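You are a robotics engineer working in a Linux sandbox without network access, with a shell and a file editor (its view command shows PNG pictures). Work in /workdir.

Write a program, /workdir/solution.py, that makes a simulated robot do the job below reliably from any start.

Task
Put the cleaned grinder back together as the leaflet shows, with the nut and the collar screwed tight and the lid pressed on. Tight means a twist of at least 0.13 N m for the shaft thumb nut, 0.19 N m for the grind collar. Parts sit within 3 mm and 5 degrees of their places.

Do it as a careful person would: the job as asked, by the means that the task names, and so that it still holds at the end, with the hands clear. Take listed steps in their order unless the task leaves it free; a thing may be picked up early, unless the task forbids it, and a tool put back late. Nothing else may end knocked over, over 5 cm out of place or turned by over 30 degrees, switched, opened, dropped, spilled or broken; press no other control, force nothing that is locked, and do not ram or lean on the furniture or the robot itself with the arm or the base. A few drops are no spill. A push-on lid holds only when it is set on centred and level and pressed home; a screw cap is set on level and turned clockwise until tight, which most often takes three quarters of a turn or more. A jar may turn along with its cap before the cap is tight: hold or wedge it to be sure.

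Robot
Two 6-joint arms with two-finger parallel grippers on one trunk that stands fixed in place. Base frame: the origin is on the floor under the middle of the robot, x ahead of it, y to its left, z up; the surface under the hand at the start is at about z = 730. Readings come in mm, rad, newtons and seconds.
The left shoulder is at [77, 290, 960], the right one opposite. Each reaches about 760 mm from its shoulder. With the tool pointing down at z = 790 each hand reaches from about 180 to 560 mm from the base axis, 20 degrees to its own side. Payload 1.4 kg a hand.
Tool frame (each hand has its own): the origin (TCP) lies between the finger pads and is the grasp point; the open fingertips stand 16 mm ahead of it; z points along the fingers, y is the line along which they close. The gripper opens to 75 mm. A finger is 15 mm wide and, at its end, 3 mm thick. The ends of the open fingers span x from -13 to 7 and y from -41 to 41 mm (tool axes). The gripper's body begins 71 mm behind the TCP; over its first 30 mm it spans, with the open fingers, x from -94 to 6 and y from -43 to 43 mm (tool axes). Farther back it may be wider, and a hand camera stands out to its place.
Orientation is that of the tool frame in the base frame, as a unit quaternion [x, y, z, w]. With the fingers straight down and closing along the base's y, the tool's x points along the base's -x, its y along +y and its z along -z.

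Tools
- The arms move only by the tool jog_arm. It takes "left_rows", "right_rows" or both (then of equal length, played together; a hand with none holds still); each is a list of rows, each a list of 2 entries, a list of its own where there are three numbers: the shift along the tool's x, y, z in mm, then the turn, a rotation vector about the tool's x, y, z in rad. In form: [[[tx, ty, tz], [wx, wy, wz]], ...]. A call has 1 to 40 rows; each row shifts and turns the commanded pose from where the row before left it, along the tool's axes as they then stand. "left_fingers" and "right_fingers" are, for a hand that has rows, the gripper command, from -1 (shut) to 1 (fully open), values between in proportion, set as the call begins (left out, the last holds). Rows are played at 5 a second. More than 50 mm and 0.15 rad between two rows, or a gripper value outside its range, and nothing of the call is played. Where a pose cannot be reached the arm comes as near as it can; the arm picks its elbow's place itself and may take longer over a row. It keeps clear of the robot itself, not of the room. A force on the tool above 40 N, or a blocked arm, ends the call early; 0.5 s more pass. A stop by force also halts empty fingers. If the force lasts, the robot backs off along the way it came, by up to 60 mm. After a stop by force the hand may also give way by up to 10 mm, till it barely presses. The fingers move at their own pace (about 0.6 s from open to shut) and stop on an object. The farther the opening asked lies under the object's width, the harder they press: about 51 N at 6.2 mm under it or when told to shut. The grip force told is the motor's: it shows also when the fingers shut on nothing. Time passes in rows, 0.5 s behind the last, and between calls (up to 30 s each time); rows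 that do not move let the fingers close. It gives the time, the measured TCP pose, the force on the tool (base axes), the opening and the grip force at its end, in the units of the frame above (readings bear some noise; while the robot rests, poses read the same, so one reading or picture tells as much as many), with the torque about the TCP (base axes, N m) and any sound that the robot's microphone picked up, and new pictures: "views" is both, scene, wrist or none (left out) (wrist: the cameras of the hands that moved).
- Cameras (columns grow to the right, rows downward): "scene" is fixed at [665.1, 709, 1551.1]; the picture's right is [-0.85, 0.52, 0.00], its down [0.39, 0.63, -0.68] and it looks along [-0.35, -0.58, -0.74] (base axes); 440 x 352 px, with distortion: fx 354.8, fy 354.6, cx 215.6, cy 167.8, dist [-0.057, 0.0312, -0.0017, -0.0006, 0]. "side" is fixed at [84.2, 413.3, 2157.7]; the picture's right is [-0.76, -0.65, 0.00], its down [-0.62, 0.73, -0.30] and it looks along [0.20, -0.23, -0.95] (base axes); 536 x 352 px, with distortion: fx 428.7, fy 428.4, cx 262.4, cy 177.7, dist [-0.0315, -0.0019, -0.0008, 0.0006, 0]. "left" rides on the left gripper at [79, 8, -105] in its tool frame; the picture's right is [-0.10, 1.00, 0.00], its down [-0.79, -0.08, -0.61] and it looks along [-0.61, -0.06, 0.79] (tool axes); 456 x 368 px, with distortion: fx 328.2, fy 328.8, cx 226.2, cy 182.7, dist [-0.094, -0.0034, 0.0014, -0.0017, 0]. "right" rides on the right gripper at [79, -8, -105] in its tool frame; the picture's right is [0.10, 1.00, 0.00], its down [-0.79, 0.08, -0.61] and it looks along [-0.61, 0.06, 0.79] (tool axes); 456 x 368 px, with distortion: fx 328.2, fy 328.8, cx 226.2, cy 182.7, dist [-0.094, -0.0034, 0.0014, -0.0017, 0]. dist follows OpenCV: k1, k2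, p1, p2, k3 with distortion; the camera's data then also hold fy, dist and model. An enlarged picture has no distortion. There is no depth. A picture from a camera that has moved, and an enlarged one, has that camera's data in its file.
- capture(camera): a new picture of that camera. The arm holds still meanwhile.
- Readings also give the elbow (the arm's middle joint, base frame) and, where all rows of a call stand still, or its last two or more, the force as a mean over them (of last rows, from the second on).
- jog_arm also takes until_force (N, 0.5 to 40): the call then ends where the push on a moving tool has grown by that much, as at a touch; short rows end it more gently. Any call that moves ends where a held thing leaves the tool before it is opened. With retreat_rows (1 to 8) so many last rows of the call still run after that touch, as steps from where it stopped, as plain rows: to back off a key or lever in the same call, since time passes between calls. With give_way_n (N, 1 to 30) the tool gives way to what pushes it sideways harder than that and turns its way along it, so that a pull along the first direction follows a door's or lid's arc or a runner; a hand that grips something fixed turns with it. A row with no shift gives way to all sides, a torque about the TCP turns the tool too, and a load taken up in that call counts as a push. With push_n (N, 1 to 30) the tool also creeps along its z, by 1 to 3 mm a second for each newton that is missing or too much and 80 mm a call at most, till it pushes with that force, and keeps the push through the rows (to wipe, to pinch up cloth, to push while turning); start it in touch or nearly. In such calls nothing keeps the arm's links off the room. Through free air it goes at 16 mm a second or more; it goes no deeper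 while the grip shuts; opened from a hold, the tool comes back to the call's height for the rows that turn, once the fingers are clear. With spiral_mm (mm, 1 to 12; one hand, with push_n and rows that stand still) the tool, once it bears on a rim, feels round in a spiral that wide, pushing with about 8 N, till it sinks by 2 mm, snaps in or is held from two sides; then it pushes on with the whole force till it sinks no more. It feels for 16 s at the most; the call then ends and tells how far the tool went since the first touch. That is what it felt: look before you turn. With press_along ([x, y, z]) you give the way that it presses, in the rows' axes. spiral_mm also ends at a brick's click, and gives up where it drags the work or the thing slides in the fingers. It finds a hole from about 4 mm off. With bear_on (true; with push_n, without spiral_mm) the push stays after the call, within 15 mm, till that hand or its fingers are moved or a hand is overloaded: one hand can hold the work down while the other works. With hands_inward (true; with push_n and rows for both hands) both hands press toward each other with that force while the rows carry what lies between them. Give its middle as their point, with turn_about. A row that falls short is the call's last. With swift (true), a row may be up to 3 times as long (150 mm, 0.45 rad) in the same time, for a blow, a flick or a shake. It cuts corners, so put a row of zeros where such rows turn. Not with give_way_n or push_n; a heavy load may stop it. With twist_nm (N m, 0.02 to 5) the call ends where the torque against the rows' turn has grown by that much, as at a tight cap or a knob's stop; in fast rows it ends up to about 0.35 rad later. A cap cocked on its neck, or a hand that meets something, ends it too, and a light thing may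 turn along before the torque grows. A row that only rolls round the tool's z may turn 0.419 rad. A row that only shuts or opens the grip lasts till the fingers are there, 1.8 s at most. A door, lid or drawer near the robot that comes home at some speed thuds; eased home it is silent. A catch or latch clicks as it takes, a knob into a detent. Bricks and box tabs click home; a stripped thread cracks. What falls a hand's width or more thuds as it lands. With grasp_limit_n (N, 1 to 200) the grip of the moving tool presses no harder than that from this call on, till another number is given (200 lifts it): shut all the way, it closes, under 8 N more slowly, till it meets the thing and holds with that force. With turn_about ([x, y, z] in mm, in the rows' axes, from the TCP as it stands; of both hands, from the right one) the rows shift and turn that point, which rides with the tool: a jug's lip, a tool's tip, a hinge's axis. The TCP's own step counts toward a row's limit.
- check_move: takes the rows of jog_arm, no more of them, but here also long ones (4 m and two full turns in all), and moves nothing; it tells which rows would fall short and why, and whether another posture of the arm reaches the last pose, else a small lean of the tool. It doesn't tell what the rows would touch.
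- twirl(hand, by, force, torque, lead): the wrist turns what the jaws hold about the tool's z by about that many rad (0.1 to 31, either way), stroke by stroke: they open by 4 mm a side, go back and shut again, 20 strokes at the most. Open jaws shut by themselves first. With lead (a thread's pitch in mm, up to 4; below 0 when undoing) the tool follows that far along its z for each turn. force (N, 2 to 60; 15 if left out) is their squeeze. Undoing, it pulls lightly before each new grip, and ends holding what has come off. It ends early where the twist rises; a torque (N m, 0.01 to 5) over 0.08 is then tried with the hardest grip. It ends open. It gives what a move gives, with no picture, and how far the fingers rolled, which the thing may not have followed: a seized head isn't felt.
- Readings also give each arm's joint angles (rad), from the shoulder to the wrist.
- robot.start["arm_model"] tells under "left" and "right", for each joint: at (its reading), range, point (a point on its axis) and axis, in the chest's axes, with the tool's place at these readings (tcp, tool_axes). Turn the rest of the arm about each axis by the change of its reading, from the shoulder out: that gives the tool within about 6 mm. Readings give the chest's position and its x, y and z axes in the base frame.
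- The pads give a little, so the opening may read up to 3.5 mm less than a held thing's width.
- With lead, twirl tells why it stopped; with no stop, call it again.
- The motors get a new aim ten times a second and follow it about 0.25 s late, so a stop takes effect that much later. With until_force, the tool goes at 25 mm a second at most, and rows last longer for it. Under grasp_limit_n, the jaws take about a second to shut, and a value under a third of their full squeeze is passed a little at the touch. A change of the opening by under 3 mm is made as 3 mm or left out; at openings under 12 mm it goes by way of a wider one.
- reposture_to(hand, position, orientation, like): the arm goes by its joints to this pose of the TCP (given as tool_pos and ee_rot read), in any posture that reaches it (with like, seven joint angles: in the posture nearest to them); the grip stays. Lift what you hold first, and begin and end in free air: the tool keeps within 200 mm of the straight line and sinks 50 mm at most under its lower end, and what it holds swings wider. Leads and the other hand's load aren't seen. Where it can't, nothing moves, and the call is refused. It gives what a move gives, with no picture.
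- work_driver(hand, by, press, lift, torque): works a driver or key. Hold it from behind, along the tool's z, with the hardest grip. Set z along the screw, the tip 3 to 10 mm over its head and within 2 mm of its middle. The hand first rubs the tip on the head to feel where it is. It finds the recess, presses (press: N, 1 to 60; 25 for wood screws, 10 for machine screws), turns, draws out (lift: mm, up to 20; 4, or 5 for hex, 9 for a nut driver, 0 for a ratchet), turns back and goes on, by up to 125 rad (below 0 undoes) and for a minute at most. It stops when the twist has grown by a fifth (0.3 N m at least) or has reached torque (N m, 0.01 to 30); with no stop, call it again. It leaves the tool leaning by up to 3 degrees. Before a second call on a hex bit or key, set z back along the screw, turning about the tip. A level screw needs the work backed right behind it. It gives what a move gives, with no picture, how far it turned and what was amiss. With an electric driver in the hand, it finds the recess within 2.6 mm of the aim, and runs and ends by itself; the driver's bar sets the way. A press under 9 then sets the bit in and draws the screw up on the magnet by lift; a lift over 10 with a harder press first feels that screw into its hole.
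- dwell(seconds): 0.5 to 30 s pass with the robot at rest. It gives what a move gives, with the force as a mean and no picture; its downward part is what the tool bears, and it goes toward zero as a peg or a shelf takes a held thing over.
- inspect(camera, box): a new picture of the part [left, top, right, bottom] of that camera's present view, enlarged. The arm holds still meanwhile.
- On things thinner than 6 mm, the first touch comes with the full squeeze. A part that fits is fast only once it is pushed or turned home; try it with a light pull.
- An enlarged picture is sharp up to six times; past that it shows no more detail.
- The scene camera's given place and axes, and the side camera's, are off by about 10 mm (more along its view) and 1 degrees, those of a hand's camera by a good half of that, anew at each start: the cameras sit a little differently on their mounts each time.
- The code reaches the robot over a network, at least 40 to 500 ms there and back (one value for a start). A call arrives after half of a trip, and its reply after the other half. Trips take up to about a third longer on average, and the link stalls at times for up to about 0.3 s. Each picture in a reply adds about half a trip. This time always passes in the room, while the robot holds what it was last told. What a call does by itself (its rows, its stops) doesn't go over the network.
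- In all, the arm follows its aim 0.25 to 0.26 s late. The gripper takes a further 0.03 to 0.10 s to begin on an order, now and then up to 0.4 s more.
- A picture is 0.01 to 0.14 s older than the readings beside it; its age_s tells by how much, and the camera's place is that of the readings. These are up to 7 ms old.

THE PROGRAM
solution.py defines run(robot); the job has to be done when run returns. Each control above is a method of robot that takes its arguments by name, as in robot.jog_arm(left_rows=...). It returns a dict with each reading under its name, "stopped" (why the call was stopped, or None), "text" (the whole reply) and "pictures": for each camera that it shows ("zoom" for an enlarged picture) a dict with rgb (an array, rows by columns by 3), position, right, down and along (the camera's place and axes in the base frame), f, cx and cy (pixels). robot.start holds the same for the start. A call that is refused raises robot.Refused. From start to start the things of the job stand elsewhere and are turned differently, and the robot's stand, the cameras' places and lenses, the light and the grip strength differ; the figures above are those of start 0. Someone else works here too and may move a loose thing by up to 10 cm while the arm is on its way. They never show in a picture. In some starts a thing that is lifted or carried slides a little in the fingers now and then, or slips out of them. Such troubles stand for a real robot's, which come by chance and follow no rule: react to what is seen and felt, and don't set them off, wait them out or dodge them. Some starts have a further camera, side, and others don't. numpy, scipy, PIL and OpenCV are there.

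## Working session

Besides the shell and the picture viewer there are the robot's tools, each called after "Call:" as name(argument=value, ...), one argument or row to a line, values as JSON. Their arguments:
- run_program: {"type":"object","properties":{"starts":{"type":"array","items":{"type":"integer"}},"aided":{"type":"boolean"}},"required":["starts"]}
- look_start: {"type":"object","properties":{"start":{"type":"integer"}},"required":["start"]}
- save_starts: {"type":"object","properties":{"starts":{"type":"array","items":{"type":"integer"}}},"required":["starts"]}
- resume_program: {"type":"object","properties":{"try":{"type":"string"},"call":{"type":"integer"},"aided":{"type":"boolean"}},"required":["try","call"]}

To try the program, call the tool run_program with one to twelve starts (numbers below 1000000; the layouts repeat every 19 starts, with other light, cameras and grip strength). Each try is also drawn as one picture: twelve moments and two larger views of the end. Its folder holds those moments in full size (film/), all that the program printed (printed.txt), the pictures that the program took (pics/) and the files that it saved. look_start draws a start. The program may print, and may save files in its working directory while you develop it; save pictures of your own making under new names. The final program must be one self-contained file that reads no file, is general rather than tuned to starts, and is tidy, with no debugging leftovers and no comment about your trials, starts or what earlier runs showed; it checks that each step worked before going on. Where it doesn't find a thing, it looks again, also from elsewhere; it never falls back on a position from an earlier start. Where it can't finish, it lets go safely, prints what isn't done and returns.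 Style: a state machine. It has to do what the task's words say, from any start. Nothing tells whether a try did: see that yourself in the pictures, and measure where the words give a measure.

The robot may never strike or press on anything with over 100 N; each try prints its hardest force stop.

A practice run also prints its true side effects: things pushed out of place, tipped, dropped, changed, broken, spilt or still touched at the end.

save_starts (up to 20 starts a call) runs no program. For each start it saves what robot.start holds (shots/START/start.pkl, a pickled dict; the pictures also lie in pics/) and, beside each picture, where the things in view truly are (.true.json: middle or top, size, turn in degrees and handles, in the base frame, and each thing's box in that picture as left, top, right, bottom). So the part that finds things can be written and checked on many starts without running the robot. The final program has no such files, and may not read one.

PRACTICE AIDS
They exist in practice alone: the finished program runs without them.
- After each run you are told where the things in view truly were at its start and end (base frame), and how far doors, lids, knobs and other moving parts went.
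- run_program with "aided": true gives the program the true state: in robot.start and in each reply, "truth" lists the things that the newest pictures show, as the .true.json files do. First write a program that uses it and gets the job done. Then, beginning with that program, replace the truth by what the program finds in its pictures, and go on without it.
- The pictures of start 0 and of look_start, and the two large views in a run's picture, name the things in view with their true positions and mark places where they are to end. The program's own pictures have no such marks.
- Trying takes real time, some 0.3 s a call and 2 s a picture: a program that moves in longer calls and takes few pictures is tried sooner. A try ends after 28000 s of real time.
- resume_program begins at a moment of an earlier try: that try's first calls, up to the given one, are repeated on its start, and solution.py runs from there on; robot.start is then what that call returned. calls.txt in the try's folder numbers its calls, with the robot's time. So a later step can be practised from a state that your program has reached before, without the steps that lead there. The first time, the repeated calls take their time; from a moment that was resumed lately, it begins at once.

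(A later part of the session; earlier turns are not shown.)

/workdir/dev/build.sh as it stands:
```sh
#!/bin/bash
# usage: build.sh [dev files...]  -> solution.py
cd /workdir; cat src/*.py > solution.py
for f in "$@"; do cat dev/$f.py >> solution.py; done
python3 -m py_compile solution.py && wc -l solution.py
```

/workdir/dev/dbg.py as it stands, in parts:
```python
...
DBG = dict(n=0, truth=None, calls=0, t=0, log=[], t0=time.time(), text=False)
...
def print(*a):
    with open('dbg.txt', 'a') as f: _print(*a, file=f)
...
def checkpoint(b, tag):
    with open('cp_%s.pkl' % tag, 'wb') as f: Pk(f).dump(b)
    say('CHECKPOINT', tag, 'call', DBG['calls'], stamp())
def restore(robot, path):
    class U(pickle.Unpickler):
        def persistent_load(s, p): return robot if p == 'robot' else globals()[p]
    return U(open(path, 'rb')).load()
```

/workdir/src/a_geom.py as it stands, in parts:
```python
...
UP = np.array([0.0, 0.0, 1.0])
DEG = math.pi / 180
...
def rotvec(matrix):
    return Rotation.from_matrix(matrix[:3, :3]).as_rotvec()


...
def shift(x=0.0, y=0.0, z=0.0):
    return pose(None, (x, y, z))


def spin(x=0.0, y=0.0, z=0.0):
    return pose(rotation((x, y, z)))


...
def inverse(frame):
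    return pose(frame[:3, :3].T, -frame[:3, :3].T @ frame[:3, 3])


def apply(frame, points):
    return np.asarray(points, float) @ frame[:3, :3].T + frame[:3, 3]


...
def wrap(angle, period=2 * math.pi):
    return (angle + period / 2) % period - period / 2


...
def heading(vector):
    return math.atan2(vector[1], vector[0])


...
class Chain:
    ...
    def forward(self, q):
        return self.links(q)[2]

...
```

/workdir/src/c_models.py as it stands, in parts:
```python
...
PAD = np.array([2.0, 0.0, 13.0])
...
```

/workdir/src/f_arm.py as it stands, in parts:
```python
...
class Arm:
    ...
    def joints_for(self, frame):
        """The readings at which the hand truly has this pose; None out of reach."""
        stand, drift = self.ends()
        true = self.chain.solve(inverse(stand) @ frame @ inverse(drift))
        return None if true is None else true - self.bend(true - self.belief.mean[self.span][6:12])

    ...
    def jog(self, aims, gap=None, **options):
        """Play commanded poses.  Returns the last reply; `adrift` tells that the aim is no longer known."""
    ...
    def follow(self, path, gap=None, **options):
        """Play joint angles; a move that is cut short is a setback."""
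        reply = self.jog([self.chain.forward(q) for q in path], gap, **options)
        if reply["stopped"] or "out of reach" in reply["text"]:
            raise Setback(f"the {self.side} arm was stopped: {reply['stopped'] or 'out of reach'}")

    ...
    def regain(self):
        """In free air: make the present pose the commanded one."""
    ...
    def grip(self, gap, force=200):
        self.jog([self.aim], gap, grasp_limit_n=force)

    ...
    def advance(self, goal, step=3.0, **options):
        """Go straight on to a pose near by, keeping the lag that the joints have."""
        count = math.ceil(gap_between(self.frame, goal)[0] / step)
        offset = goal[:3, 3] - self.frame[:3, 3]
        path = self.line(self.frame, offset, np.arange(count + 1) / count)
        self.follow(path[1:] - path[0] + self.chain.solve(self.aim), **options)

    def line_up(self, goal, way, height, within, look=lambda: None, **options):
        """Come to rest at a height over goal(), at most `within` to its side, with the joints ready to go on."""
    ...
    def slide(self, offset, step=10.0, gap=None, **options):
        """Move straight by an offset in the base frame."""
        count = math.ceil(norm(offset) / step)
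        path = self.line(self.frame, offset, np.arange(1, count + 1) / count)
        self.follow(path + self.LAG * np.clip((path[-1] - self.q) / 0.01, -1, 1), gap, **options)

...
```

```bash
cd /workdir; cut -c1-200 runs/026_start7/dbg.txt | grep -v " body \|   grip "
```

```text
start yaw -99.6 pad [-2.61 -1.51 11.38] lagturn [ 0.02 -0.27  0.5 ] T [ 0.04 -0.06 -0.06] gap 18.0 None
turned yaw 163.0 pad [-0.92 -0.4  11.02] lagturn [ 0.13 -0.56 -0.27] T [ 0.02 -0.08  0.02] gap 18.0 None
back yaw -82.7 pad [-4.24  0.93 14.36] lagturn [0.35 0.07 0.43] T [0.   0.01 0.  ] gap 27.2 None
turned yaw 163.0 pad [-0.26  0.16 12.81] lagturn [ 0.24 -0.91 -0.3 ] T [-0.01 -0.2   0.01] gap 17.6 None
back yaw -83.0 pad [-4.08  0.57 14.05] lagturn [ 0.55 -0.15  0.8 ] T [ 0.01  0.01 -0.01] gap 26.8 None
turned yaw 163.1 pad [-0.19  0.16 12.51] lagturn [ 0.27 -0.75 -0.32] T [0.04 0.05 0.04] gap 17.6 None
back yaw -82.8 pad [-4.23  0.41 12.56] lagturn [0.34 0.07 0.55] T [-0.06 -0.01 -0.04] gap 26.8 None
turned yaw 162.8 pad [-0.48  1.17 11.5 ] lagturn [ 0.42 -0.91 -0.05] T [-0.1  -0.23  0.06] gap 17.6 None
back yaw -82.6 pad [-4.73 -0.81 12.68] lagturn [0.36 0.18 0.32] T [ 0.04  0.03 -0.01] gap 26.8 None
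turned yaw 163.2 pad [-0.44  0.53 11.41] lagturn [ 0.13 -0.57 -0.43] T [-0.07 -0.02 -0.01] gap 18.0 None
   pic1 l nut 0.81/140 moved(cam) [-0.1 -1.5  1.1] err [ 0.6  0.7 -0.5] tilt 1.7/0
   pic2 r nut 0.76/122 moved(cam) [-0.2  0.7  0.4] err [0.8 1.2 0.1] tilt 1.4/0
   offset [0.   0.01 3.15] tilt 1.4
back yaw -82.7 pad [-4.83  0.03 12.39] lagturn [0.47 0.07 0.53] T [ 0.02  0.04 -0.01] gap 27.2 None
turned yaw 163.2 pad [-0.66  1.1  11.23] lagturn [ 0.39 -0.54 -0.43] T [ 0.01 -0.11  0.07] gap 18.0 None
back yaw -82.6 pad [-4.93 -0.21 10.79] lagturn [0.37 0.07 0.33] T [ 0.    0.02 -0.09] gap 27.2 None
turned yaw 163.1 pad [-0.36  1.37  9.83] lagturn [ 0.81 -0.52 -0.36] T [ 0.04 -0.02  0.06] gap 17.6 None
back yaw -82.9 pad [-3.98 -1.78 10.7 ] lagturn [0.45 0.07 0.69] T [-0.02 -0.01 -0.04] gap 26.8 None
turned yaw 163.3 pad [-0.65  0.54 10.53] lagturn [ 0.63 -0.52 -0.61] T [ 0.   -0.03  0.06] gap 17.6 None
back yaw -82.7 pad [-4.18 -1.32 10.68] lagturn [ 0.25 -0.05  0.43] T [-0.01 -0.01 -0.02] gap 27.6 None
turned yaw 163.2 pad [-0.53  0.24  9.84] lagturn [ 0.71 -0.6  -0.51] T [-0.01 -0.11  0.07] gap 17.6 None
back yaw -83.0 pad [-5.55  0.35  9.01] lagturn [0.78 0.2  0.72] T [ 0.01  0.02 -0.01] gap 26.8 None
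turned yaw 162.9 pad [-0.68  0.31  8.23] lagturn [ 0.67 -0.88 -0.15] T [-0.09 -0.19  0.05] gap 18.0 None
   pic3 l nut 0.73/139 moved(cam) [ 0.1 -1.8  1.2] err [1.  1.3 0.1] tilt 0.3/0
   pic4 r nut 0.76/134 moved(cam) [-0.1  0.1  0.1] err [1.1 1.4 0.1] tilt 0.4/0
   offset [-0.26 -0.2   1.14] tilt 0.4
back yaw -82.9 pad [-3.64 -0.87  8.44] lagturn [0.7  0.07 0.67] T [-0.02  0.02 -0.02] gap 27.2 None
turned yaw 163.3 pad [-1.17 -0.65  7.89] lagturn [ 0.79 -0.54 -0.57] T [ 0.03 -0.05  0.06] gap 18.0 None
back yaw -82.9 pad [-5.2  -1.33  8.33] lagturn [ 0.56 -0.04  0.62] T [-0.01 -0.02 -0.08] gap 27.2 None
turned yaw 163.1 pad [-0.37  1.2   8.27] lagturn [ 0.94 -0.71 -0.37] T [-0.03 -0.1   0.08] gap 17.6 None
back yaw -82.9 pad [-3.47 -2.71  6.44] lagturn [ 0.56 -0.04  0.62] T [-0.04  0.02 -0.01] gap 27.6 None
turned yaw 163.0 pad [-0.18  0.65  6.07] lagturn [ 0.78 -0.67 -0.3 ] T [-0.15 -0.23  0.05] gap 17.6 None
back yaw -82.9 pad [-4.3  -2.24  7.44] lagturn [0.44 0.07 0.61] T [ 0.   -0.01  0.  ] gap 26.8 None
   [57 jog_arm] stopped in row 12 (left hand): the held thing left the tool; the commanded pose is now the measured one STOP:stopped in row 12 (left hand): the held thing left the tool; the commanded 
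turned yaw -172.1 pad [-2.85 14.55  9.87] lagturn [0. 0. 0.] T [ 0.01 -0.01  0.03] gap 0.0 stopped in row 12 (left hand): the held thing left the tool; the commanded pose is now the measured one

left_grip_force: 39.2
left_joint angles: [0.826, 0.625, 0.0, 1.21, 1.08, 1.358, -0.635]
left_elbow: [178.1, 172.2, 1174.0]
right_tool_pos: [352.7, -214.2, 1031.9]
right_ee_rot: [-0.653, 0.659, 0.254, 0.273]
right_contact_force: [0.4, -0.4, 0.3]
right_wrist_torque: [0.0, 0.03, 0.02]
right_finger_gap: 75.2
right_grip_force: 0.2
right_joint angles: [0.009, 0.054, 0.0, 1.627, 1.412, 0.808, -1.532]
right_elbow: [93.7, -300.0, 1223.9]
left joints allow a turn about the tool's z of: [1.396, -2.793]
chest position: [0.0, -0.2, 960.0]
chest axes: [[1.0, 0.0, 0.0], [0.0, 1.0, 0.0], [0.0, 0.0, 1.0]]
stopped in row 12 (left hand): the held thing left the tool; the commanded pose is now the measured one
CHECKPOINT tight1 call 57 [c57 t420 r393]
   pic5 l nut 0.82/119 moved(cam) [-0.1 -0.9  0.8] err [ 1.2  1.3 -0. ] tilt 0.7/0
   pic6 r nut 0.78/134 moved(cam) [ 0.1 -0.2 -0.1] err [ 1.2  1.1 -0.2] tilt 0.6/0
   offset [-0.28  0.03 -0.18] tilt 0.6
back yaw -82.5 pad [-0.39  1.62  7.54] lagturn [ 0.13 -0.17  0.28] T [-0.01  0.   -0.05] gap 27.2 None
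turned yaw 163.9 pad [-0.5  -1.55  6.66] lagturn [-0.   -0.3  -1.08] T [ 0.01 -0.12  0.16] gap 17.6 None
   pic7 l nut 0.86/118 moved(cam) [-0.6 -0.   0.3] err [ 0.6  1.3 -0.3] tilt 1.0/0
   pic8 r nut 0.79/132 moved(cam) [-0.3  0.  -0. ] err [ 0.8  1.3 -0.2] tilt 1.1/0
   offset [ 0.02 -0.03 -0.21] tilt 1.1
back yaw -82.6 pad [-0.68  1.43  6.89] lagturn [ 0.28 -0.06  0.36] T [ 0.01  0.05 -0.03] gap 26.8 None
turned yaw 164.1 pad [-0.72 -1.77  6.19] lagturn [-0.29 -0.36 -1.18] T [-0.03 -0.19  0.16] gap 17.6 None
back yaw -82.9 pad [0.47 0.34 6.3 ] lagturn [0.2  0.05 0.59] T [-0.03 -0.01 -0.01] gap 26.8 None
CHECKPOINT x call 74 [c74 t455 r455]
[c74 t455 r455]
```

```bash
cd /workdir; grep -B1 -A1 reposture runs/026_start7/calls.txt; tail -1 runs/026_start7/calls.txt; cat > dev/e_nut.py <<'E'

def work(robot):
    b = restore(robot, '/workdir/runs/026_start7/cp_x.pkl'); L, R = b.arms; nut = b.T['nut'][0]; arm = L; DBG['text'] = False
    B = b.body.frame @ shift(z=163); way = B[:3, 2]
    def rep(tag):
        o = DBG['last']; rel = inverse(B) @ arm.frame; tr = [t for t in DBG['truth'] if 'nut' in t['name']]
        print(tag, 'yaw %.1f' % (heading(rel[:3, 1]) / DEG), 'pad', apply(rel, PAD), 'lagz %.2f' % (rotvec(arm.aim @ inverse(arm.told))[2] / DEG), 'T', arm.torque, 'gap %.1f' % arm.gap, 'F', o['left_grip_force'], 'nut', tr and tr[0]['yaw'], o.get('stopped'))
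    G = inverse(B) @ arm.frame; G[:3, 3] -= apply(G, PAD); G = spin(z=-1.0) @ G
    def arc(a0, a1, z, step=0.14):
        n = max(1, math.ceil(abs(a1 - a0) / step))
        p = np.array([arm.joints_for(B @ spin(z=a) @ shift(z=z) @ G) for a in np.linspace(a0, a1, n + 1)])
        return p[1:]
    def angle(): return wrap(heading((inverse(B) @ arm.frame)[:3, 1]) - heading(G[:3, 1]))
    arm.follow(arc(1, 0.4, 40)); arm.line_up(lambda: B @ spin(z=0.4) @ shift(z=7.5) @ G, way, 12, 0.8); arm.advance(B @ spin(z=0.4) @ shift(z=7.5) @ G)
    arm.grip(0); rep('shut'); a = 0.4
    for k in range(16):
        arm.follow(arc(a, a - 0.03, 7.5)); a -= 0.03; rep('cw')
    for k in range(14):
        arm.follow(arc(a, a + 0.04, 7.5)); a += 0.04; rep('ccw')
    for step, tw in ((0.14, 0.12), (0.05, 0.12), (0.05, 0.18)):
        arm.follow(arc(angle(), 0.9, 7.5)); rep('undone')
        arm.jog([arm.chain.forward(q) for q in arc(0.9, -0.8, 7.5, step)], twist_nm=tw); rep('twist %s %s' % (step, tw))
        arm.grip(27); arm.regain(); arm.follow(arc(angle(), 0, 7.5)); arm.grip(0)
    arm.grip(27); arm.slide(UP * 40)
    checkpoint(b, 'x')
E
dev/build.sh dbg e_common e_nut
```

```text
236 421.5 s jog_arm
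237 422.4 s reposture_to
238 422.5 s inspect
252 455.2 s jog_arm
1752 solution.py
```

Call:
resume_program(
  try="026_start7",
  call=252,
  aided=true,
)

```text
start 7: the program ran to its end; ended at 458 s after 1 calls; force stops 0; side effects: none; picture: runs/027_start7/film.png
truly, at the start (base frame, mm): blue grinder body middle [313.0, -20.0, 827.0], turned -91.0 degrees; catch cup middle [318.0, 86.0, 769.0], turned -47.0 degrees; grinder chute middle [207.0, 203.0, 757.0], turned 138.0 degrees; brass sweeper middle [211.0, 424.0, 736.0], turned 117.0 degrees; cone burr middle [363.0, 276.0, 748.0], turned -31.0 degrees; white spacer middle [325.0, 355.0, 750.0], turned -91.0 degrees; carrier spring middle [417.0, 77.0, 747.0], turned -23.0 degrees; carrier spring middle [279.0, 237.0, 747.0], turned 149.0 degrees; carrier spring middle [391.0, 110.0, 747.0], turned 26.0 degrees; red burr carrier middle [349.0, 179.0, 752.0], turned -88.0 degrees; ring burr middle [348.0, 426.0, 741.0], turned -57.0 degrees; orange bean guard middle [182.0, -314.0, 755.0], turned -90.0 degrees; blue hopper middle [266.0, -391.0, 758.0], turned 19.0 degrees; rubber bellows middle [420.0, -240.0, 759.0], turned -74.0 degrees; shaft thumb nut middle [422.0, 291.0, 746.0], turned -173.0 degrees; grind collar middle [280.0, -165.0, 762.0], turned 176.0 degrees
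truly, at the end (base frame, mm): blue grinder body middle [313.0, -20.0, 827.0], turned -91.0 degrees; catch cup middle [318.0, 86.0, 769.0], turned -47.0 degrees; grinder chute middle [207.0, 203.0, 757.0], turned 138.0 degrees; brass sweeper middle [351.0, -21.0, 876.0], turned 103.0 degrees; cone burr middle [350.0, -21.0, 890.0], turned -74.0 degrees; white spacer middle [351.0, -21.0, 901.0], turned -153.0 degrees; carrier spring middle [417.0, 77.0, 747.0], turned -23.0 degrees; carrier spring middle [391.0, 110.0, 747.0], turned 26.0 degrees; red burr carrier middle [349.0, 179.0, 752.0], turned -88.0 degrees; ring burr middle [348.0, 426.0, 741.0], turned -57.0 degrees; blue hopper middle [266.0, -391.0, 758.0], turned 19.0 degrees; rubber bellows middle [420.0, -240.0, 759.0], turned -74.0 degrees; shaft thumb nut middle [351.0, -21.0, 909.0], turned 130.0 degrees; grind collar middle [280.0, -165.0, 762.0], turned 176.0 degrees; walnut bellows lid middle [369.0, -388.0, 749.0], turned -168.0 degrees; grinder parts board middle [336.0, -20.0, 749.0], turned -91.0 degrees
Traceback (most recent call last):
  File "solution.py", line 1725, in run
    try: work(robot)
         ~~~~^^^^^^^
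  File "solution.py", line 1741, in work
    arm.follow(arc(1, 0.4, 40)); arm.line_up(lambda: B @ spin(z=0.4) @ shift(z=7.5) @ G, way, 12, 0.8); arm.advance(B @ spin(z=0.4) @ shift(z=7.5) @ G)
    ~~~~~~~~~~^^^^^^^^^^^^^^^^^
  File "solution.py", line 1013, in follow
    raise Setback(f"the {self.side} arm was stopped: {reply['stopped'] or 'out of reach'}")
<run_path>.Setback: the left arm was stopped: stopped in row 5 (left hand): the held thing left the tool; the commanded pose is now the measured one

[c1 t458 r323]
```

```bash
cd /workdir; cut -c1-260 runs/027_start7/dbg.txt | grep -v " body \|   grip "
```

```text
   [1 jog_arm] stopped in row 5 (left hand): the held thing left the tool; the commanded pose is now the measured one STOP:stopped in row 5 (left hand): the held thing left the tool; the commanded pose is now the measured one
Traceback (most recent call last):
  File "solution.py", line 1725, in run
    try: work(robot)
         ~~~~^^^^^^^
  File "solution.py", line 1741, in work
    arm.follow(arc(1, 0.4, 40)); arm.line_up(lambda: B @ spin(z=0.4) @ shift(z=7.5) @ G, way, 12, 0.8); arm.advance(B @ spin(z=0.4) @ shift(z=7.5) @ G)
    ~~~~~~~~~~^^^^^^^^^^^^^^^^^
  File "solution.py", line 1013, in follow
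    raise Setback(f"the {self.side} arm was stopped: {reply['stopped'] or 'out of reach'}")
<run_path>.Setback: the left arm was stopped: stopped in row 5 (left hand): the held thing left the tool; the commanded pose is now the measured one

[c1 t458 r323]
```

```bash
cd /workdir; ls; ls src dev runs; wc -l src/*.py; cat dev/build.sh; cat src/a_geom.py src/b_shape.py src/c_models.py
```

```text
__pycache__
dev
pics
runs
shots
solution.py
src
start0
tmp
truth_all.txt
dev:
base0.py
build.sh
dbg.py
e_asm.py
e_body.py
e_common.py
e_creep.py
e_fric.py
e_glide.py
e_nut.py
e_self.py
kin0.py
load.py
m_body.py
m_body2.py
m_body3.py
m_body4.py
m_cal.py
m_cal2.py
m_cal3.py
m_cal4.py
m_chute.py
m_fing.py
m_fing2.py
m_fing3.py
m_fing4.py
m_parts.py
m_self.py
m_self2.py
m_tri.py
meas.py
mont.py
plotlay.py
sheet.py
showlog.py
t.py
truth.py
wrap0.py
x0.py

runs:
002_start2
003_start0
004_start0
005_start11
006_start11
007_start7
008_start7
009_start4
010_start11
010_start18
011_start7
012_start11
013_start11
014_start11
015_start11
015_start6
016_start11
016_start7
017_start11
018_start11
019_start11
019_start7
020_start11
020_start7
021_start11
021_start7
022_start11
022_start7
023_start11
024_start7
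025_start7
026_start7
027_start7

src:
a_geom.py
b_shape.py
c_models.py
d_vision.py
e_belief.py
f_arm.py
g_room.py
h_bench.py
i_skills.py
  172 src/a_geom.py
  180 src/b_shape.py
  167 src/c_models.py
  216 src/d_vision.py
  119 src/e_belief.py
  242 src/f_arm.py
   85 src/g_room.py
  166 src/h_bench.py
  270 src/i_skills.py
 1617 total
#!/bin/bash
# usage: build.sh [dev files...]  -> solution.py
cd /workdir; cat src/*.py > solution.py
for f in "$@"; do cat dev/$f.py >> solution.py; done
python3 -m py_compile solution.py && wc -l solution.py
"""Put the cleaned coffee grinder back together as its leaflet shows.

Lengths are in mm and angles in rad.  Poses are 4 x 4 matrices in the base frame.
"""
import functools
import itertools
import math
from dataclasses import dataclass

import cv2
import numpy as np
from scipy import linalg, ndimage
from scipy.spatial import ConvexHull
from scipy.spatial.distance import cdist
from scipy.spatial.transform import Rotation

UP = np.array([0.0, 0.0, 1.0])
DEG = math.pi / 180
RANDOM = np.random.default_rng(1)


# ---------------------------------------------------------------- geometry

def rotation(vector):
    return cv2.Rodrigues(np.array(vector, float))[0]


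def rotvec(matrix):
    return Rotation.from_matrix(matrix[:3, :3]).as_rotvec()


def pose(turn=None, place=(0, 0, 0)):
    result = np.eye(4)
    if turn is not None:
        result[:3, :3] = turn
    result[:3, 3] = place
    return result


def shift(x=0.0, y=0.0, z=0.0):
    return pose(None, (x, y, z))


def spin(x=0.0, y=0.0, z=0.0):
    return pose(rotation((x, y, z)))


def twist(six):
    """The pose of a shift (first three numbers) and a rotation vector (last three)."""
    return pose(rotation(six[3:6]), six[:3])


def inverse(frame):
    return pose(frame[:3, :3].T, -frame[:3, :3].T @ frame[:3, 3])


def apply(frame, points):
    return np.asarray(points, float) @ frame[:3, :3].T + frame[:3, 3]


def norm(vector):
    return float(np.linalg.norm(vector))


def unit(vector):
    vector = np.asarray(vector, float)
    return vector / np.maximum(np.linalg.norm(vector, axis=-1, keepdims=True), 1e-12)


def wrap(angle, period=2 * math.pi):
    return (angle + period / 2) % period - period / 2


def angle_between(a, b):
    return math.atan2(norm(np.cross(a, b)), float(np.dot(a, b)))


def swing(a, b):
    """The least rotation that takes direction a to direction b."""
    axis = np.cross(a, b)
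    if norm(axis) < 1e-9:
        axis = np.cross(a, np.roll(a, 1) + (0.1, 0.2, 0.3))
    return rotation(unit(axis) * angle_between(a, b))


def heading(vector):
    return math.atan2(vector[1], vector[0])


def between(a, b, share):
    return pose(a[:3, :3] @ rotation(share * rotvec(a[:3, :3].T @ b[:3, :3])),
                a[:3, 3] + share * (b[:3, 3] - a[:3, 3]))


def gap_between(a, b):
    """Distance and angle from one pose to another."""
    return norm(a[:3, 3] - b[:3, 3]), norm(rotvec(a[:3, :3].T @ b[:3, :3]))


def hand_down(place, yaw=0.0, pitch=0.0):
    """Tool pose with the fingers down, the camera looking toward yaw, the tips leaning that way by pitch."""
    return shift(*place) @ spin(z=yaw) @ spin(y=math.pi - pitch)


# ---------------------------------------------------------------- arm kinematics

class Chain:
    """Forward and inverse kinematics of one arm, from the model that the robot tells."""

    JOINTS = [0, 1, 3, 4, 5, 6]
    REST = np.array([0, 0, math.pi / 2, 0, math.pi / 2, 0])

    def __init__(self, model, chest):
        points = np.array(model["point"], float)[self.JOINTS] + chest
        axes = unit(np.array(model["axis"], float)[self.JOINTS])
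        tool = pose(np.array(model["tool_axes"]).T, np.array(model["tcp"]) + chest)
        self.points, self.axes, self.tool = points, axes, tool
        points, axes, tool = self.links(2 * self.REST - np.array(model["at"])[self.JOINTS])
        self.points, self.axes = points, np.round(axes)
        self.points[:, 1] = points[0, 1]
        self.tool = pose(np.round(tool[:3, :3]), (tool[0, 3], points[0, 1], tool[2, 3]))
        self.limits = np.array(model["range"])[self.JOINTS]
        self.base = self.points[0]
        wrist = np.array([points[4, 0], self.base[1], points[5, 2]])
        self.wrist = apply(inverse(self.tool), wrist)
        self.upper = norm(self.points[2] - self.points[1])
        fore = self.points[3] - self.points[2]
        self.fore, self.crook = norm(fore), math.atan2(fore[2], fore[0])
        self.stub = wrist[0] - self.points[3, 0]

    def links(self, q):
        """Points and axes of the joints, and the tool's pose."""
        frame = np.eye(4)
        points, axes = np.zeros((6, 3)), np.zeros((6, 3))
        for i in range(6):
            points[i], axes[i] = apply(frame, self.points[i]), frame[:3, :3] @ self.axes[i]
            turn = rotation(self.axes[i] * (q[i] - self.REST[i]))
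            frame = frame @ pose(turn, self.points[i] - turn @ self.points[i])
        return points, axes, frame @ self.tool

    def forward(self, q):
        return self.links(q)[2]

    def solve(self, tool):
        """Joint angles, elbow up, for a tool pose; None out of reach.  Limits are not checked."""
        wrist = apply(tool, self.wrist)
        azimuth = heading(wrist - self.base)
        out = np.array([math.cos(azimuth), math.sin(azimuth), 0])
        side = np.array([-out[1], out[0], 0])
        along = tool[:3, 2]
        dip = math.atan2(-along[2], along @ out)
        reach = (wrist - self.base) @ out - (self.points[1, 0] - self.base[0]) - self.stub * math.cos(dip)
        rise = wrist[2] - self.points[1, 2] + self.stub * math.sin(dip)
        cosine = (reach ** 2 + rise ** 2 - self.upper ** 2 - self.fore ** 2) / (2 * self.upper * self.fore)
        if abs(cosine) > 1:
            return None
        bend = math.acos(cosine)
        shoulder = math.atan2(reach, rise) - math.atan2(self.fore * math.sin(bend),
                                                        self.upper + self.fore * math.cos(bend))
        elbow = bend + self.crook
        knuckle = out * math.sin(dip) + UP * math.cos(dip)
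        roll = math.atan2(-tool[:3, 0] @ np.cross(along, knuckle), -tool[:3, 0] @ knuckle)
        return np.array([azimuth * self.axes[0, 2], shoulder, elbow, dip - shoulder - elbow + math.pi / 2,
                         math.pi / 2 + math.asin(np.clip(along @ side, -1, 1)) * self.axes[4, 2],
                         roll * self.axes[5, 0]])

    def slack(self, q):
        """How far the joints stay from their limits and the elbow from being straight."""
        if q is None:
            return -1.0
        return float(min((q - self.limits[:, 0]).min(), (self.limits[:, 1] - q).min(),
                         (q[2] - self.crook - 0.2) / 2))


# ---------------------------------------------------------------- solid models

def polygon_distance(outline, points):
    """Signed distance of plane points from a polygon, below zero inside."""
    a, b = outline, np.roll(outline, -1, axis=0)
    nearest = np.full(points.shape[:-1], np.inf)
    inside = np.zeros(points.shape[:-1], bool)
    for p, q in zip(a, b):
        along, rel = q - p, points - p
        share = np.clip(rel @ along / max(along @ along, 1e-12), 0, 1)
        nearest = np.minimum(nearest, np.linalg.norm(rel - share[..., None] * along, axis=-1))
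        if along[1]:
            inside ^= ((p[1] > points[..., 1]) != (q[1] > points[..., 1])) & \
                      (rel[..., 0] < rel[..., 1] * along[0] / along[1])
    return np.where(inside, -nearest, nearest)


class Section:
    """A polygon's signed distance, as a table."""

    CELL, BORDER = 0.25, 6.0

    def __init__(self, outline):
        self.outline = np.array(outline, float)
        self.low = self.outline.min(axis=0) - self.BORDER
        self.high = self.outline.max(axis=0) + self.BORDER
        self.table = None

    def distance(self, a, b):
        if self.table is None:
            axes = [np.arange(lo, hi + self.CELL, self.CELL) for lo, hi in zip(self.low, self.high)]
            self.table = polygon_distance(self.outline, np.stack(np.meshgrid(*axes, indexing="ij"), -1))
        near_a, near_b = np.clip(a, self.low[0], self.high[0]), np.clip(b, self.low[1], self.high[1])
        rows = ((near_a - self.low[0]) / self.CELL + 0.5).astype(int)
        columns = ((near_b - self.low[1]) / self.CELL + 0.5).astype(int)
        return self.table[rows, columns] + np.hypot(a - near_a, b - near_b)


class Shape:
    """A rigid thing: solids for hiding and colliding, and edges that show in pictures.

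    It looks the same after a turn by `period` about its z; 0 stands for any turn.
    """

    def __init__(self, spacing=1.5, period=0.0):
        self.spacing, self.period = spacing, period
        self.solids, self.flanks = [], []
        self.points, self.tangents = np.zeros((0, 3)), np.zeros((0, 3))
        self.low, self.high = np.full(3, np.inf), np.full(3, -np.inf)

    def solid(self, distance, low, high):
        self.solids.append((distance, np.array(low, float), np.array(high, float)))
        self.low, self.high = np.minimum(self.low, low), np.maximum(self.high, high)

    def edge(self, points, tangents):
        self.points = np.vstack([self.points, points])
        self.tangents = np.vstack([self.tangents, unit(tangents)])

    def count(self, length):
        return max(2, round(length / self.spacing))

    def line(self, start, end):
        start, end = np.array(start, float), np.array(end, float)
        n = self.count(norm(end - start))
        self.edge(start + (np.arange(n)[:, None] + 0.5) / n * (end - start), np.tile(end - start, (n, 1)))

    def circle(self, radius, z, centre=(0, 0), arc=(0, 2 * math.pi)):
        n = self.count(max(radius, 4) * (arc[1] - arc[0]))
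        angles = arc[0] + (np.arange(n) + 0.5) / n * (arc[1] - arc[0])
        c, s = np.cos(angles), np.sin(angles)
        self.edge(np.c_[centre[0] + radius * c, centre[1] + radius * s, np.full(n, z)], np.c_[-s, c, 0 * c])

    def fluted(self, radius, depth, lobes, z, phase=0.0):
        n = self.count(2 * math.pi * radius)
        angles = np.arange(n) / n * 2 * math.pi
        radii = radius + depth * np.cos(lobes * angles + phase)
        points = np.c_[radii * np.cos(angles), radii * np.sin(angles), np.full(n, z)]
        self.edge(points, np.roll(points, -1, axis=0) - np.roll(points, 1, axis=0))

    def lathe(self, profile, rims=(), sides=(), centre=(0, 0), arc=(0, 2 * math.pi)):
        """A turned solid.  Rims are the profile's corners that show, sides the stretches that give an outline."""
        section = Section([(r if r else -20, z) for r, z in profile])
        middle, half = (arc[0] + arc[1]) / 2, (arc[1] - arc[0]) / 2

        def distance(p):
            x, y = p[..., 0] - centre[0], p[..., 1] - centre[1]
            radius = np.hypot(x, y)
            result = section.distance(radius, p[..., 2])
            if half < 3.14:
                beyond = np.abs(wrap(np.arctan2(y, x) - middle)) - half
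                result = np.maximum(result, radius * np.sin(np.clip(beyond, -1.5, 1.5)))
            return result

        (_, foot), (wide, top) = np.min(profile, axis=0), np.max(profile, axis=0)
        self.solid(distance, (centre[0] - wide, centre[1] - wide, foot), (centre[0] + wide, centre[1] + wide, top))
        for i in rims:
            self.circle(*profile[i], centre, arc)
        for i in sides:
            self.flanks.append((np.array(centre, float), profile[i], profile[i + 1], middle, half))

    def prism(self, outline, foot, top, frame=np.eye(4), levels=(), corners=()):
        """An outline drawn up along z; it shows at the given levels and upright at the given corners."""
        section, back = Section(outline), inverse(frame)

        def distance(p):
            p = apply(back, p)
            flat = section.distance(p[..., 0], p[..., 1])
            rise = np.maximum(foot - p[..., 2], p[..., 2] - top)
            return np.where((flat > 0) & (rise > 0), np.hypot(flat, rise), np.maximum(flat, rise))

        ends = apply(frame, [(x, y, z) for x, y in outline for z in (foot, top)])
        self.solid(distance, ends.min(axis=0), ends.max(axis=0))
        for z in levels:
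            for a, b in zip(outline, list(outline[1:]) + [outline[0]]):
                self.line(*apply(frame, [(*a, z), (*b, z)]))
        for i in corners:
            self.line(*apply(frame, [(*outline[i], foot), (*outline[i], top)]))

    def box(self, xs, ys, zs, frame=np.eye(4), shown=True):
        outline = [(xs[0], ys[0]), (xs[1], ys[0]), (xs[1], ys[1]), (xs[0], ys[1])]
        self.prism(outline, *zs, frame, zs if shown else (), range(4) if shown else ())

    def hull(self, corners):
        """The convex solid with these corners."""
        planes = np.unique(ConvexHull(corners).equations.round(6), axis=0)
        self.solid(lambda p: (p @ planes[:, :3].T + planes[:, 3]).max(axis=-1),
                   np.min(corners, axis=0), np.max(corners, axis=0))

    def path(self, corners):
        for start, end in zip(corners, corners[1:]):
            self.line(start, end)

    def distance(self, points, within=6.0):
        """Signed distance of points from the thing, cut off at `within`."""
        result = np.full(len(points), float(within))
        near = np.nonzero(((points > self.low - within) & (points < self.high + within)).all(axis=1))[0]
        points = points[near]
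        for distance, low, high in self.solids if len(near) else ():
            close = ((points > low - within) & (points < high + within)).all(axis=1)
            if close.any():
                result[near[close]] = np.minimum(result[near[close]], distance(points[close]))
        return result

    def edges_from(self, eye):
        """Points and tangents of the edges and of the outline seen from a place."""
        points, tangents = [self.points], [self.tangents]
        for centre, (r0, z0), (r1, z1), middle, half in self.flanks:
            away = eye[:2] - centre
            cosine = (r0 + (r1 - r0) / (z1 - z0) * (eye[2] - z0)) / max(norm(away), 1e-6)
            n = self.count(math.hypot(r1 - r0, z1 - z0))
            for sign in (-1, 1) if abs(cosine) < 0.95 else ():
                angle = heading(away) + sign * math.acos(cosine)
                if abs(wrap(angle - middle)) <= half:
                    out = np.array([math.cos(angle), math.sin(angle)])
                    start, end = np.append(centre + r0 * out, z0), np.append(centre + r1 * out, z1)
                    points.append(start + (np.arange(n)[:, None] + 0.5) / n * (end - start))
                    tangents.append(np.tile(unit(end - start), (n, 1)))
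        return np.vstack(points), np.vstack(tangents)

    def hides(self, points, eye, margin=-0.3):
        """Which points the thing hides from a place; all in its own frame."""
        rays = eye - points
        lengths = np.linalg.norm(rays, axis=1)
        rays = rays / lengths[:, None]
        with np.errstate(divide="ignore", invalid="ignore"):
            a, b = (self.low - max(margin, 0) - points) / rays, (self.high + max(margin, 0) - points) / rays
        enter = np.maximum(np.nanmax(np.minimum(a, b), axis=1), 0.3)
        leave = np.minimum(np.nanmin(np.maximum(a, b), axis=1), lengths)
        hidden = np.zeros(len(points), bool)
        live = np.nonzero(enter < leave)[0]
        travelled = enter[live]
        while len(live):
            room = self.distance(points[live] + travelled[:, None] * rays[live], 8.0) - margin
            hidden[live[room < 0]] = True
            travelled = travelled + np.maximum(room, 0.7)
            going = (room >= 0) & (travelled < leave[live])
            live, travelled = live[going], travelled[going]
        return hidden


# ---------------------------------------------------------------- the hand, the grinder and its parts

TABLE, BOARD = 730.0, 740.0
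TURN = 2 * math.pi

# Sections of a finger: z, front x, back x, and from half the opening out: pad, front edge, back edge.
FINGER = np.array([(16.0, 6.95, -3.3, -0.57, 2.8, 2.8), (-10.55, 7.0, -27.85, 0.89, 7.65, 6.6),
                   (-34.0, 7.2, -49.5, 2.18, 17.15, 14.1), (-52.4, 7.45, -70.0, 3.2, 24.6, 21.0),
                   (-70.2, 7.9, -85.0, 4.2, 24.0, 21.0)])
HAND_BALLS = np.array([(x, y, -86, 19) for x in (-80, -55, -30, -6) for y in (-44, -22, 0, 22, 44)] +
                      [(-44, 0, -115, 35), (-44, 0, -150, 35), (-85, 0, -118, 28),
                       (82, 0, -110, 28), (50, 0, -132, 16), (15, 0, -148, 16)], float)
# The hand as the robot's own check for collisions sees it.
COARSE_HAND = np.array([(x, side * y, z, r) for side in (1, -1) for x, y, z, r in (
    (-9, 39, 9, 19), (5, 56, -40, 12), (-20, 63, -70, 14), (-74, 52, -58, 19), (-35, 55, -31, 13),
    (-35, 5, -140, 37), (32, 5, -140, 17), (71, 13, -107, 17), (90, 16, -112, 13))], float)
PAD = np.array([2.0, 0.0, 13.0])


@functools.lru_cache(64)
def hand_shape(gap):
    """The gripper, with the edges that its own camera sees."""
    shape = Shape()
    for side in (1, -1):
        levels = [[(x, side * (gap / 2 + y), z) for x, y in ((front, pad), (front, thick), (back, thin), (back, pad))]
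                  for z, front, back, pad, thick, thin in FINGER]
        for lower, upper in zip(levels, levels[1:]):
            shape.hull(lower + upper)
        shape.path([level[1] for level in levels])
        shape.path([level[3] for level in levels[:3]])
        shape.edge(np.linspace(levels[0][0], levels[0][1], 8)[1:-1], [(0, 1, 0)] * 6)
    shape.box((-96, 11), (-62, 62), (-101, -66), shown=False)
    shape.lathe([(0, -200), (30, -200), (30, -101), (0, -101)], centre=(-44, 0))
    return shape


@functools.lru_cache(64)
def hand_balls(gap):
    """The gripper as balls (x, y, z, radius) for testing room; they grow with the distance from the tips."""
    balls = []
    for z in (16, 13, 10, 6, 2, -3, -9, -16, -24, -33, -43, -54, -66):
        front, back, pad, thick, thin = (np.interp(-z, -FINGER[:, 0], FINGER[:, k]) for k in range(1, 6))
        for share in np.linspace(0, 1, 2 + int((front - back) / (3.5 + 0.15 * (16 - z)))):
            for y in (pad, thick + share * (thin - thick)):
                balls += [(front + share * (back - front), side * (gap / 2 + y), z, 0.035 * (16 - z)) for side in (1, -1)]
    return np.vstack([balls, HAND_BALLS])


def turned(profile, sides=(), rims=None, period=0.0):
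    shape = Shape(1.0, period)
    shape.lathe(profile, [i for i, (r, _) in enumerate(profile) if r] if rims is None else rims, sides)
    return shape


def rounded(x, half_x, half_y, radius):
    """Outline of a rectangle with round corners whose middle is at (x, 0)."""
    return [(x + sx * (half_x - radius) + radius * math.cos(angle), sy * (half_y - radius) + radius * math.sin(angle))
            for k, (sx, sy) in enumerate(((1, 1), (-1, 1), (-1, -1), (1, -1)))
            for angle in np.linspace(k, k + 1, 5) * TURN / 4]


SLOTS = [TURN / 6, TURN / 2, -TURN / 6]


def body_shape():
    """Origin under the shaft, x toward the cup."""
    shape = Shape(1.5, TURN)
    floor, top, inner, outer = 129.3, 149.5, 29.7, 39.7
    shape.lathe([(0, floor), (4, floor), (4, 172.2), (3, 174), (0, 174)], (1, 2, 3), (1,))
    wall = [(inner, floor), (inner, top), (outer, top), (outer, floor)]
    for slot in SLOTS:
        arc = (slot + 17 * DEG, slot + 103 * DEG)
        shape.lathe(wall, (0, 1, 2), (2,), arc=arc)
        for angle in arc:
            shape.path(apply(spin(z=angle), [(r, 0, z) for r, z in wall + wall[:1]]))
        shape.lathe([(0, floor), (2.23, floor), (2.23, 137.7), (1.26, 138.7), (0, 138.7)], (1, 3), (1,),
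                    centre=(35 * math.cos(slot), 35 * math.sin(slot)))
    shape.lathe([(0, 23.1), (42.4, 23.1), (42.4, 125.6), (41.3, 127), (41.3, floor), (0, floor)], (1, 2, 3, 4), (1,))
    shape.box((39, 54.5), (-12, 12), (97.6, 115.4))
    shape.path([(45.5, -8.8, 115.4), (51.9, -8.8, 115.4), (51.9, 8.8, 115.4), (45.5, 8.8, 115.4), (45.5, -8.8, 115.4)])
    shape.lathe([(27.9, 23.1), (27.9, 25.1), (32.1, 25.1), (32.1, 23.1)], range(4), centre=(89.9, 0))
    shape.prism(rounded(38.7, 90, 55, 21.3), 8.5, 23.1, levels=(8.5, 23.1))
    shape.box((-40, 117), (-44, 44), (0, 8.5), shown=False)
    return shape


def chute_shape():
    """Origin in the spout's mouth, x away from the tower."""
    shape = turned([(8, 0), (11, 0), (11, 37.7), (9.2, 39.9), (0, 39.9), (0, 25), (8, 25)], (1,), (0, 1, 2), TURN)
    shape.circle(9.2, 39.9, arc=(-2.3, 2.3))
    shape.prism([(-6.3, -10.6), (-39.6, -10.6), (-39.6, 10.6), (-6.3, 10.6)], 26, 39.7, corners=range(4))
    for z in (26, 39.7):
        shape.path([(-6.3, -10.6, z), (-39.6, -10.6, z), (-39.6, 10.6, z), (-6.3, 10.6, z)])
    shape.box((-38.5, -33.5), (-8, 8), (13, 26))
    return shape


def sweeper_shape():
    shape = turned([(4.5, 0), (19.5, 0), (19.5, 2.6), (8.6, 2.6), (8.6, 12), (4.5, 12)], (3,), period=TURN / 3)
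    for k in range(3):
        shape.box((8.6, 19.2), (-0.85, 0.85), (2.6, 5.3), spin(z=k * TURN / 3))
    return shape


def cone_shape():
    shape = turned([(4.4, 0), (14.3, 0), (9.5, 17), (4.4, 17)], (), (0, 3), TURN / 9)
    shape.fluted(14.8, 0.64, 9, 0.5, 3.34)
    shape.fluted(9.8, 0.41, 9, 17)
    return shape


def carrier_shape():
    shape = turned([(21.3, 0), (29, 0), (29, 24), (26.1, 24), (25, 22.7), (25, 6.9), (21.3, 6.9)], (1,),
                   period=TURN / 3)
    for k in range(3):
        shape.box((28.5, 39.3), (-5.4, 5.4), (9.2, 12.8), spin(z=k * TURN / 3))
    return shape


def guard_shape():
    shape = turned([(17.6, 0), (21.5, 0), (21.5, 6), (17.6, 6)], period=TURN / 2)
    shape.lathe([(0, 0), (10.8, 0), (10.8, 6), (6.2, 6), (6.2, 28), (4.5, 30), (0, 30)], range(1, 6), (3,))
    for k in range(2):
        shape.box((10.8, 17.6), (-1.7, 1.7), (0, 6), spin(z=k * TURN / 2))
    return shape


def board_shape():
    """Origin in the middle of its top, y along its length."""
    shape = Shape(6.0)
    shape.prism(rounded(0, 160, 420, 12), TABLE - BOARD, 0, levels=(0,))
    return shape


def trunk_shape():
    """The robot's stand, in the base frame."""
    shape = Shape()
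    shape.box((-200, 156), (-425, 425), (700, 850), shown=False)
    shape.box((-200, 30), (-60, 60), (700, 1600), shown=False)
    for y in (-300, 300):
        shape.lathe([(0, 850), (51, 850), (51, 1015), (0, 1015)], centre=(60, y))
    return shape


SHAPES = {
    "trunk": trunk_shape(),
    "board": board_shape(),
    "body": body_shape(),
    "cup": turned([(0, 0), (26.5, 0), (26.5, 58), (24.3, 58), (24.3, 3.4), (0, 3.4)], (1,)),
    "chute": chute_shape(),
    "sweeper": sweeper_shape(),
    "cone": cone_shape(),
    "spacer": turned([(4.3, 0), (8, 0), (8, 4), (4.3, 4)], (1,)),
    "nut": turned([(4.3, 0), (9, 0), (9, 12), (4.3, 12)], (1,)),
    "spring": turned([(3.05, 0), (4.5, 0), (4.5, 14), (3.05, 14)], (1,)),
    "carrier": carrier_shape(),
    "ring": turned([(17, 0), (23.5, 0), (23.5, 22), (20.3, 22)], (1,), (1, 2, 3)),
    "collar": turned([(40.5, 0), (43.5, 0), (43.5, 25.5), (27.7, 26.3), (27.7, 45), (22.2, 45), (22.2, 28),
                      (18.4, 28), (18.4, 24.6), (40.5, 24.6)], (1, 3)),
    "guard": guard_shape(),
    "hopper": turned([(18.7, 0), (22, 0), (22, 7), (28.5, 7), (28.5, 36), (25.8, 36), (25.8, 22), (18.7, 11.7)],
                     (3,), (0, 1, 3, 4, 5, 7)),
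    "bellows": turned([(22.5, 0), (25, 0), (25, 6), (27.8, 6), (28, 38), (22.5, 38)], (3,), (0, 1, 3, 4, 5)),
    "lid": turned([(0, 0), (22, 0), (22, 7), (28.5, 7), (28.5, 16), (26.5, 18), (0, 18)], (3,), (1, 3, 4, 5)),
}
```

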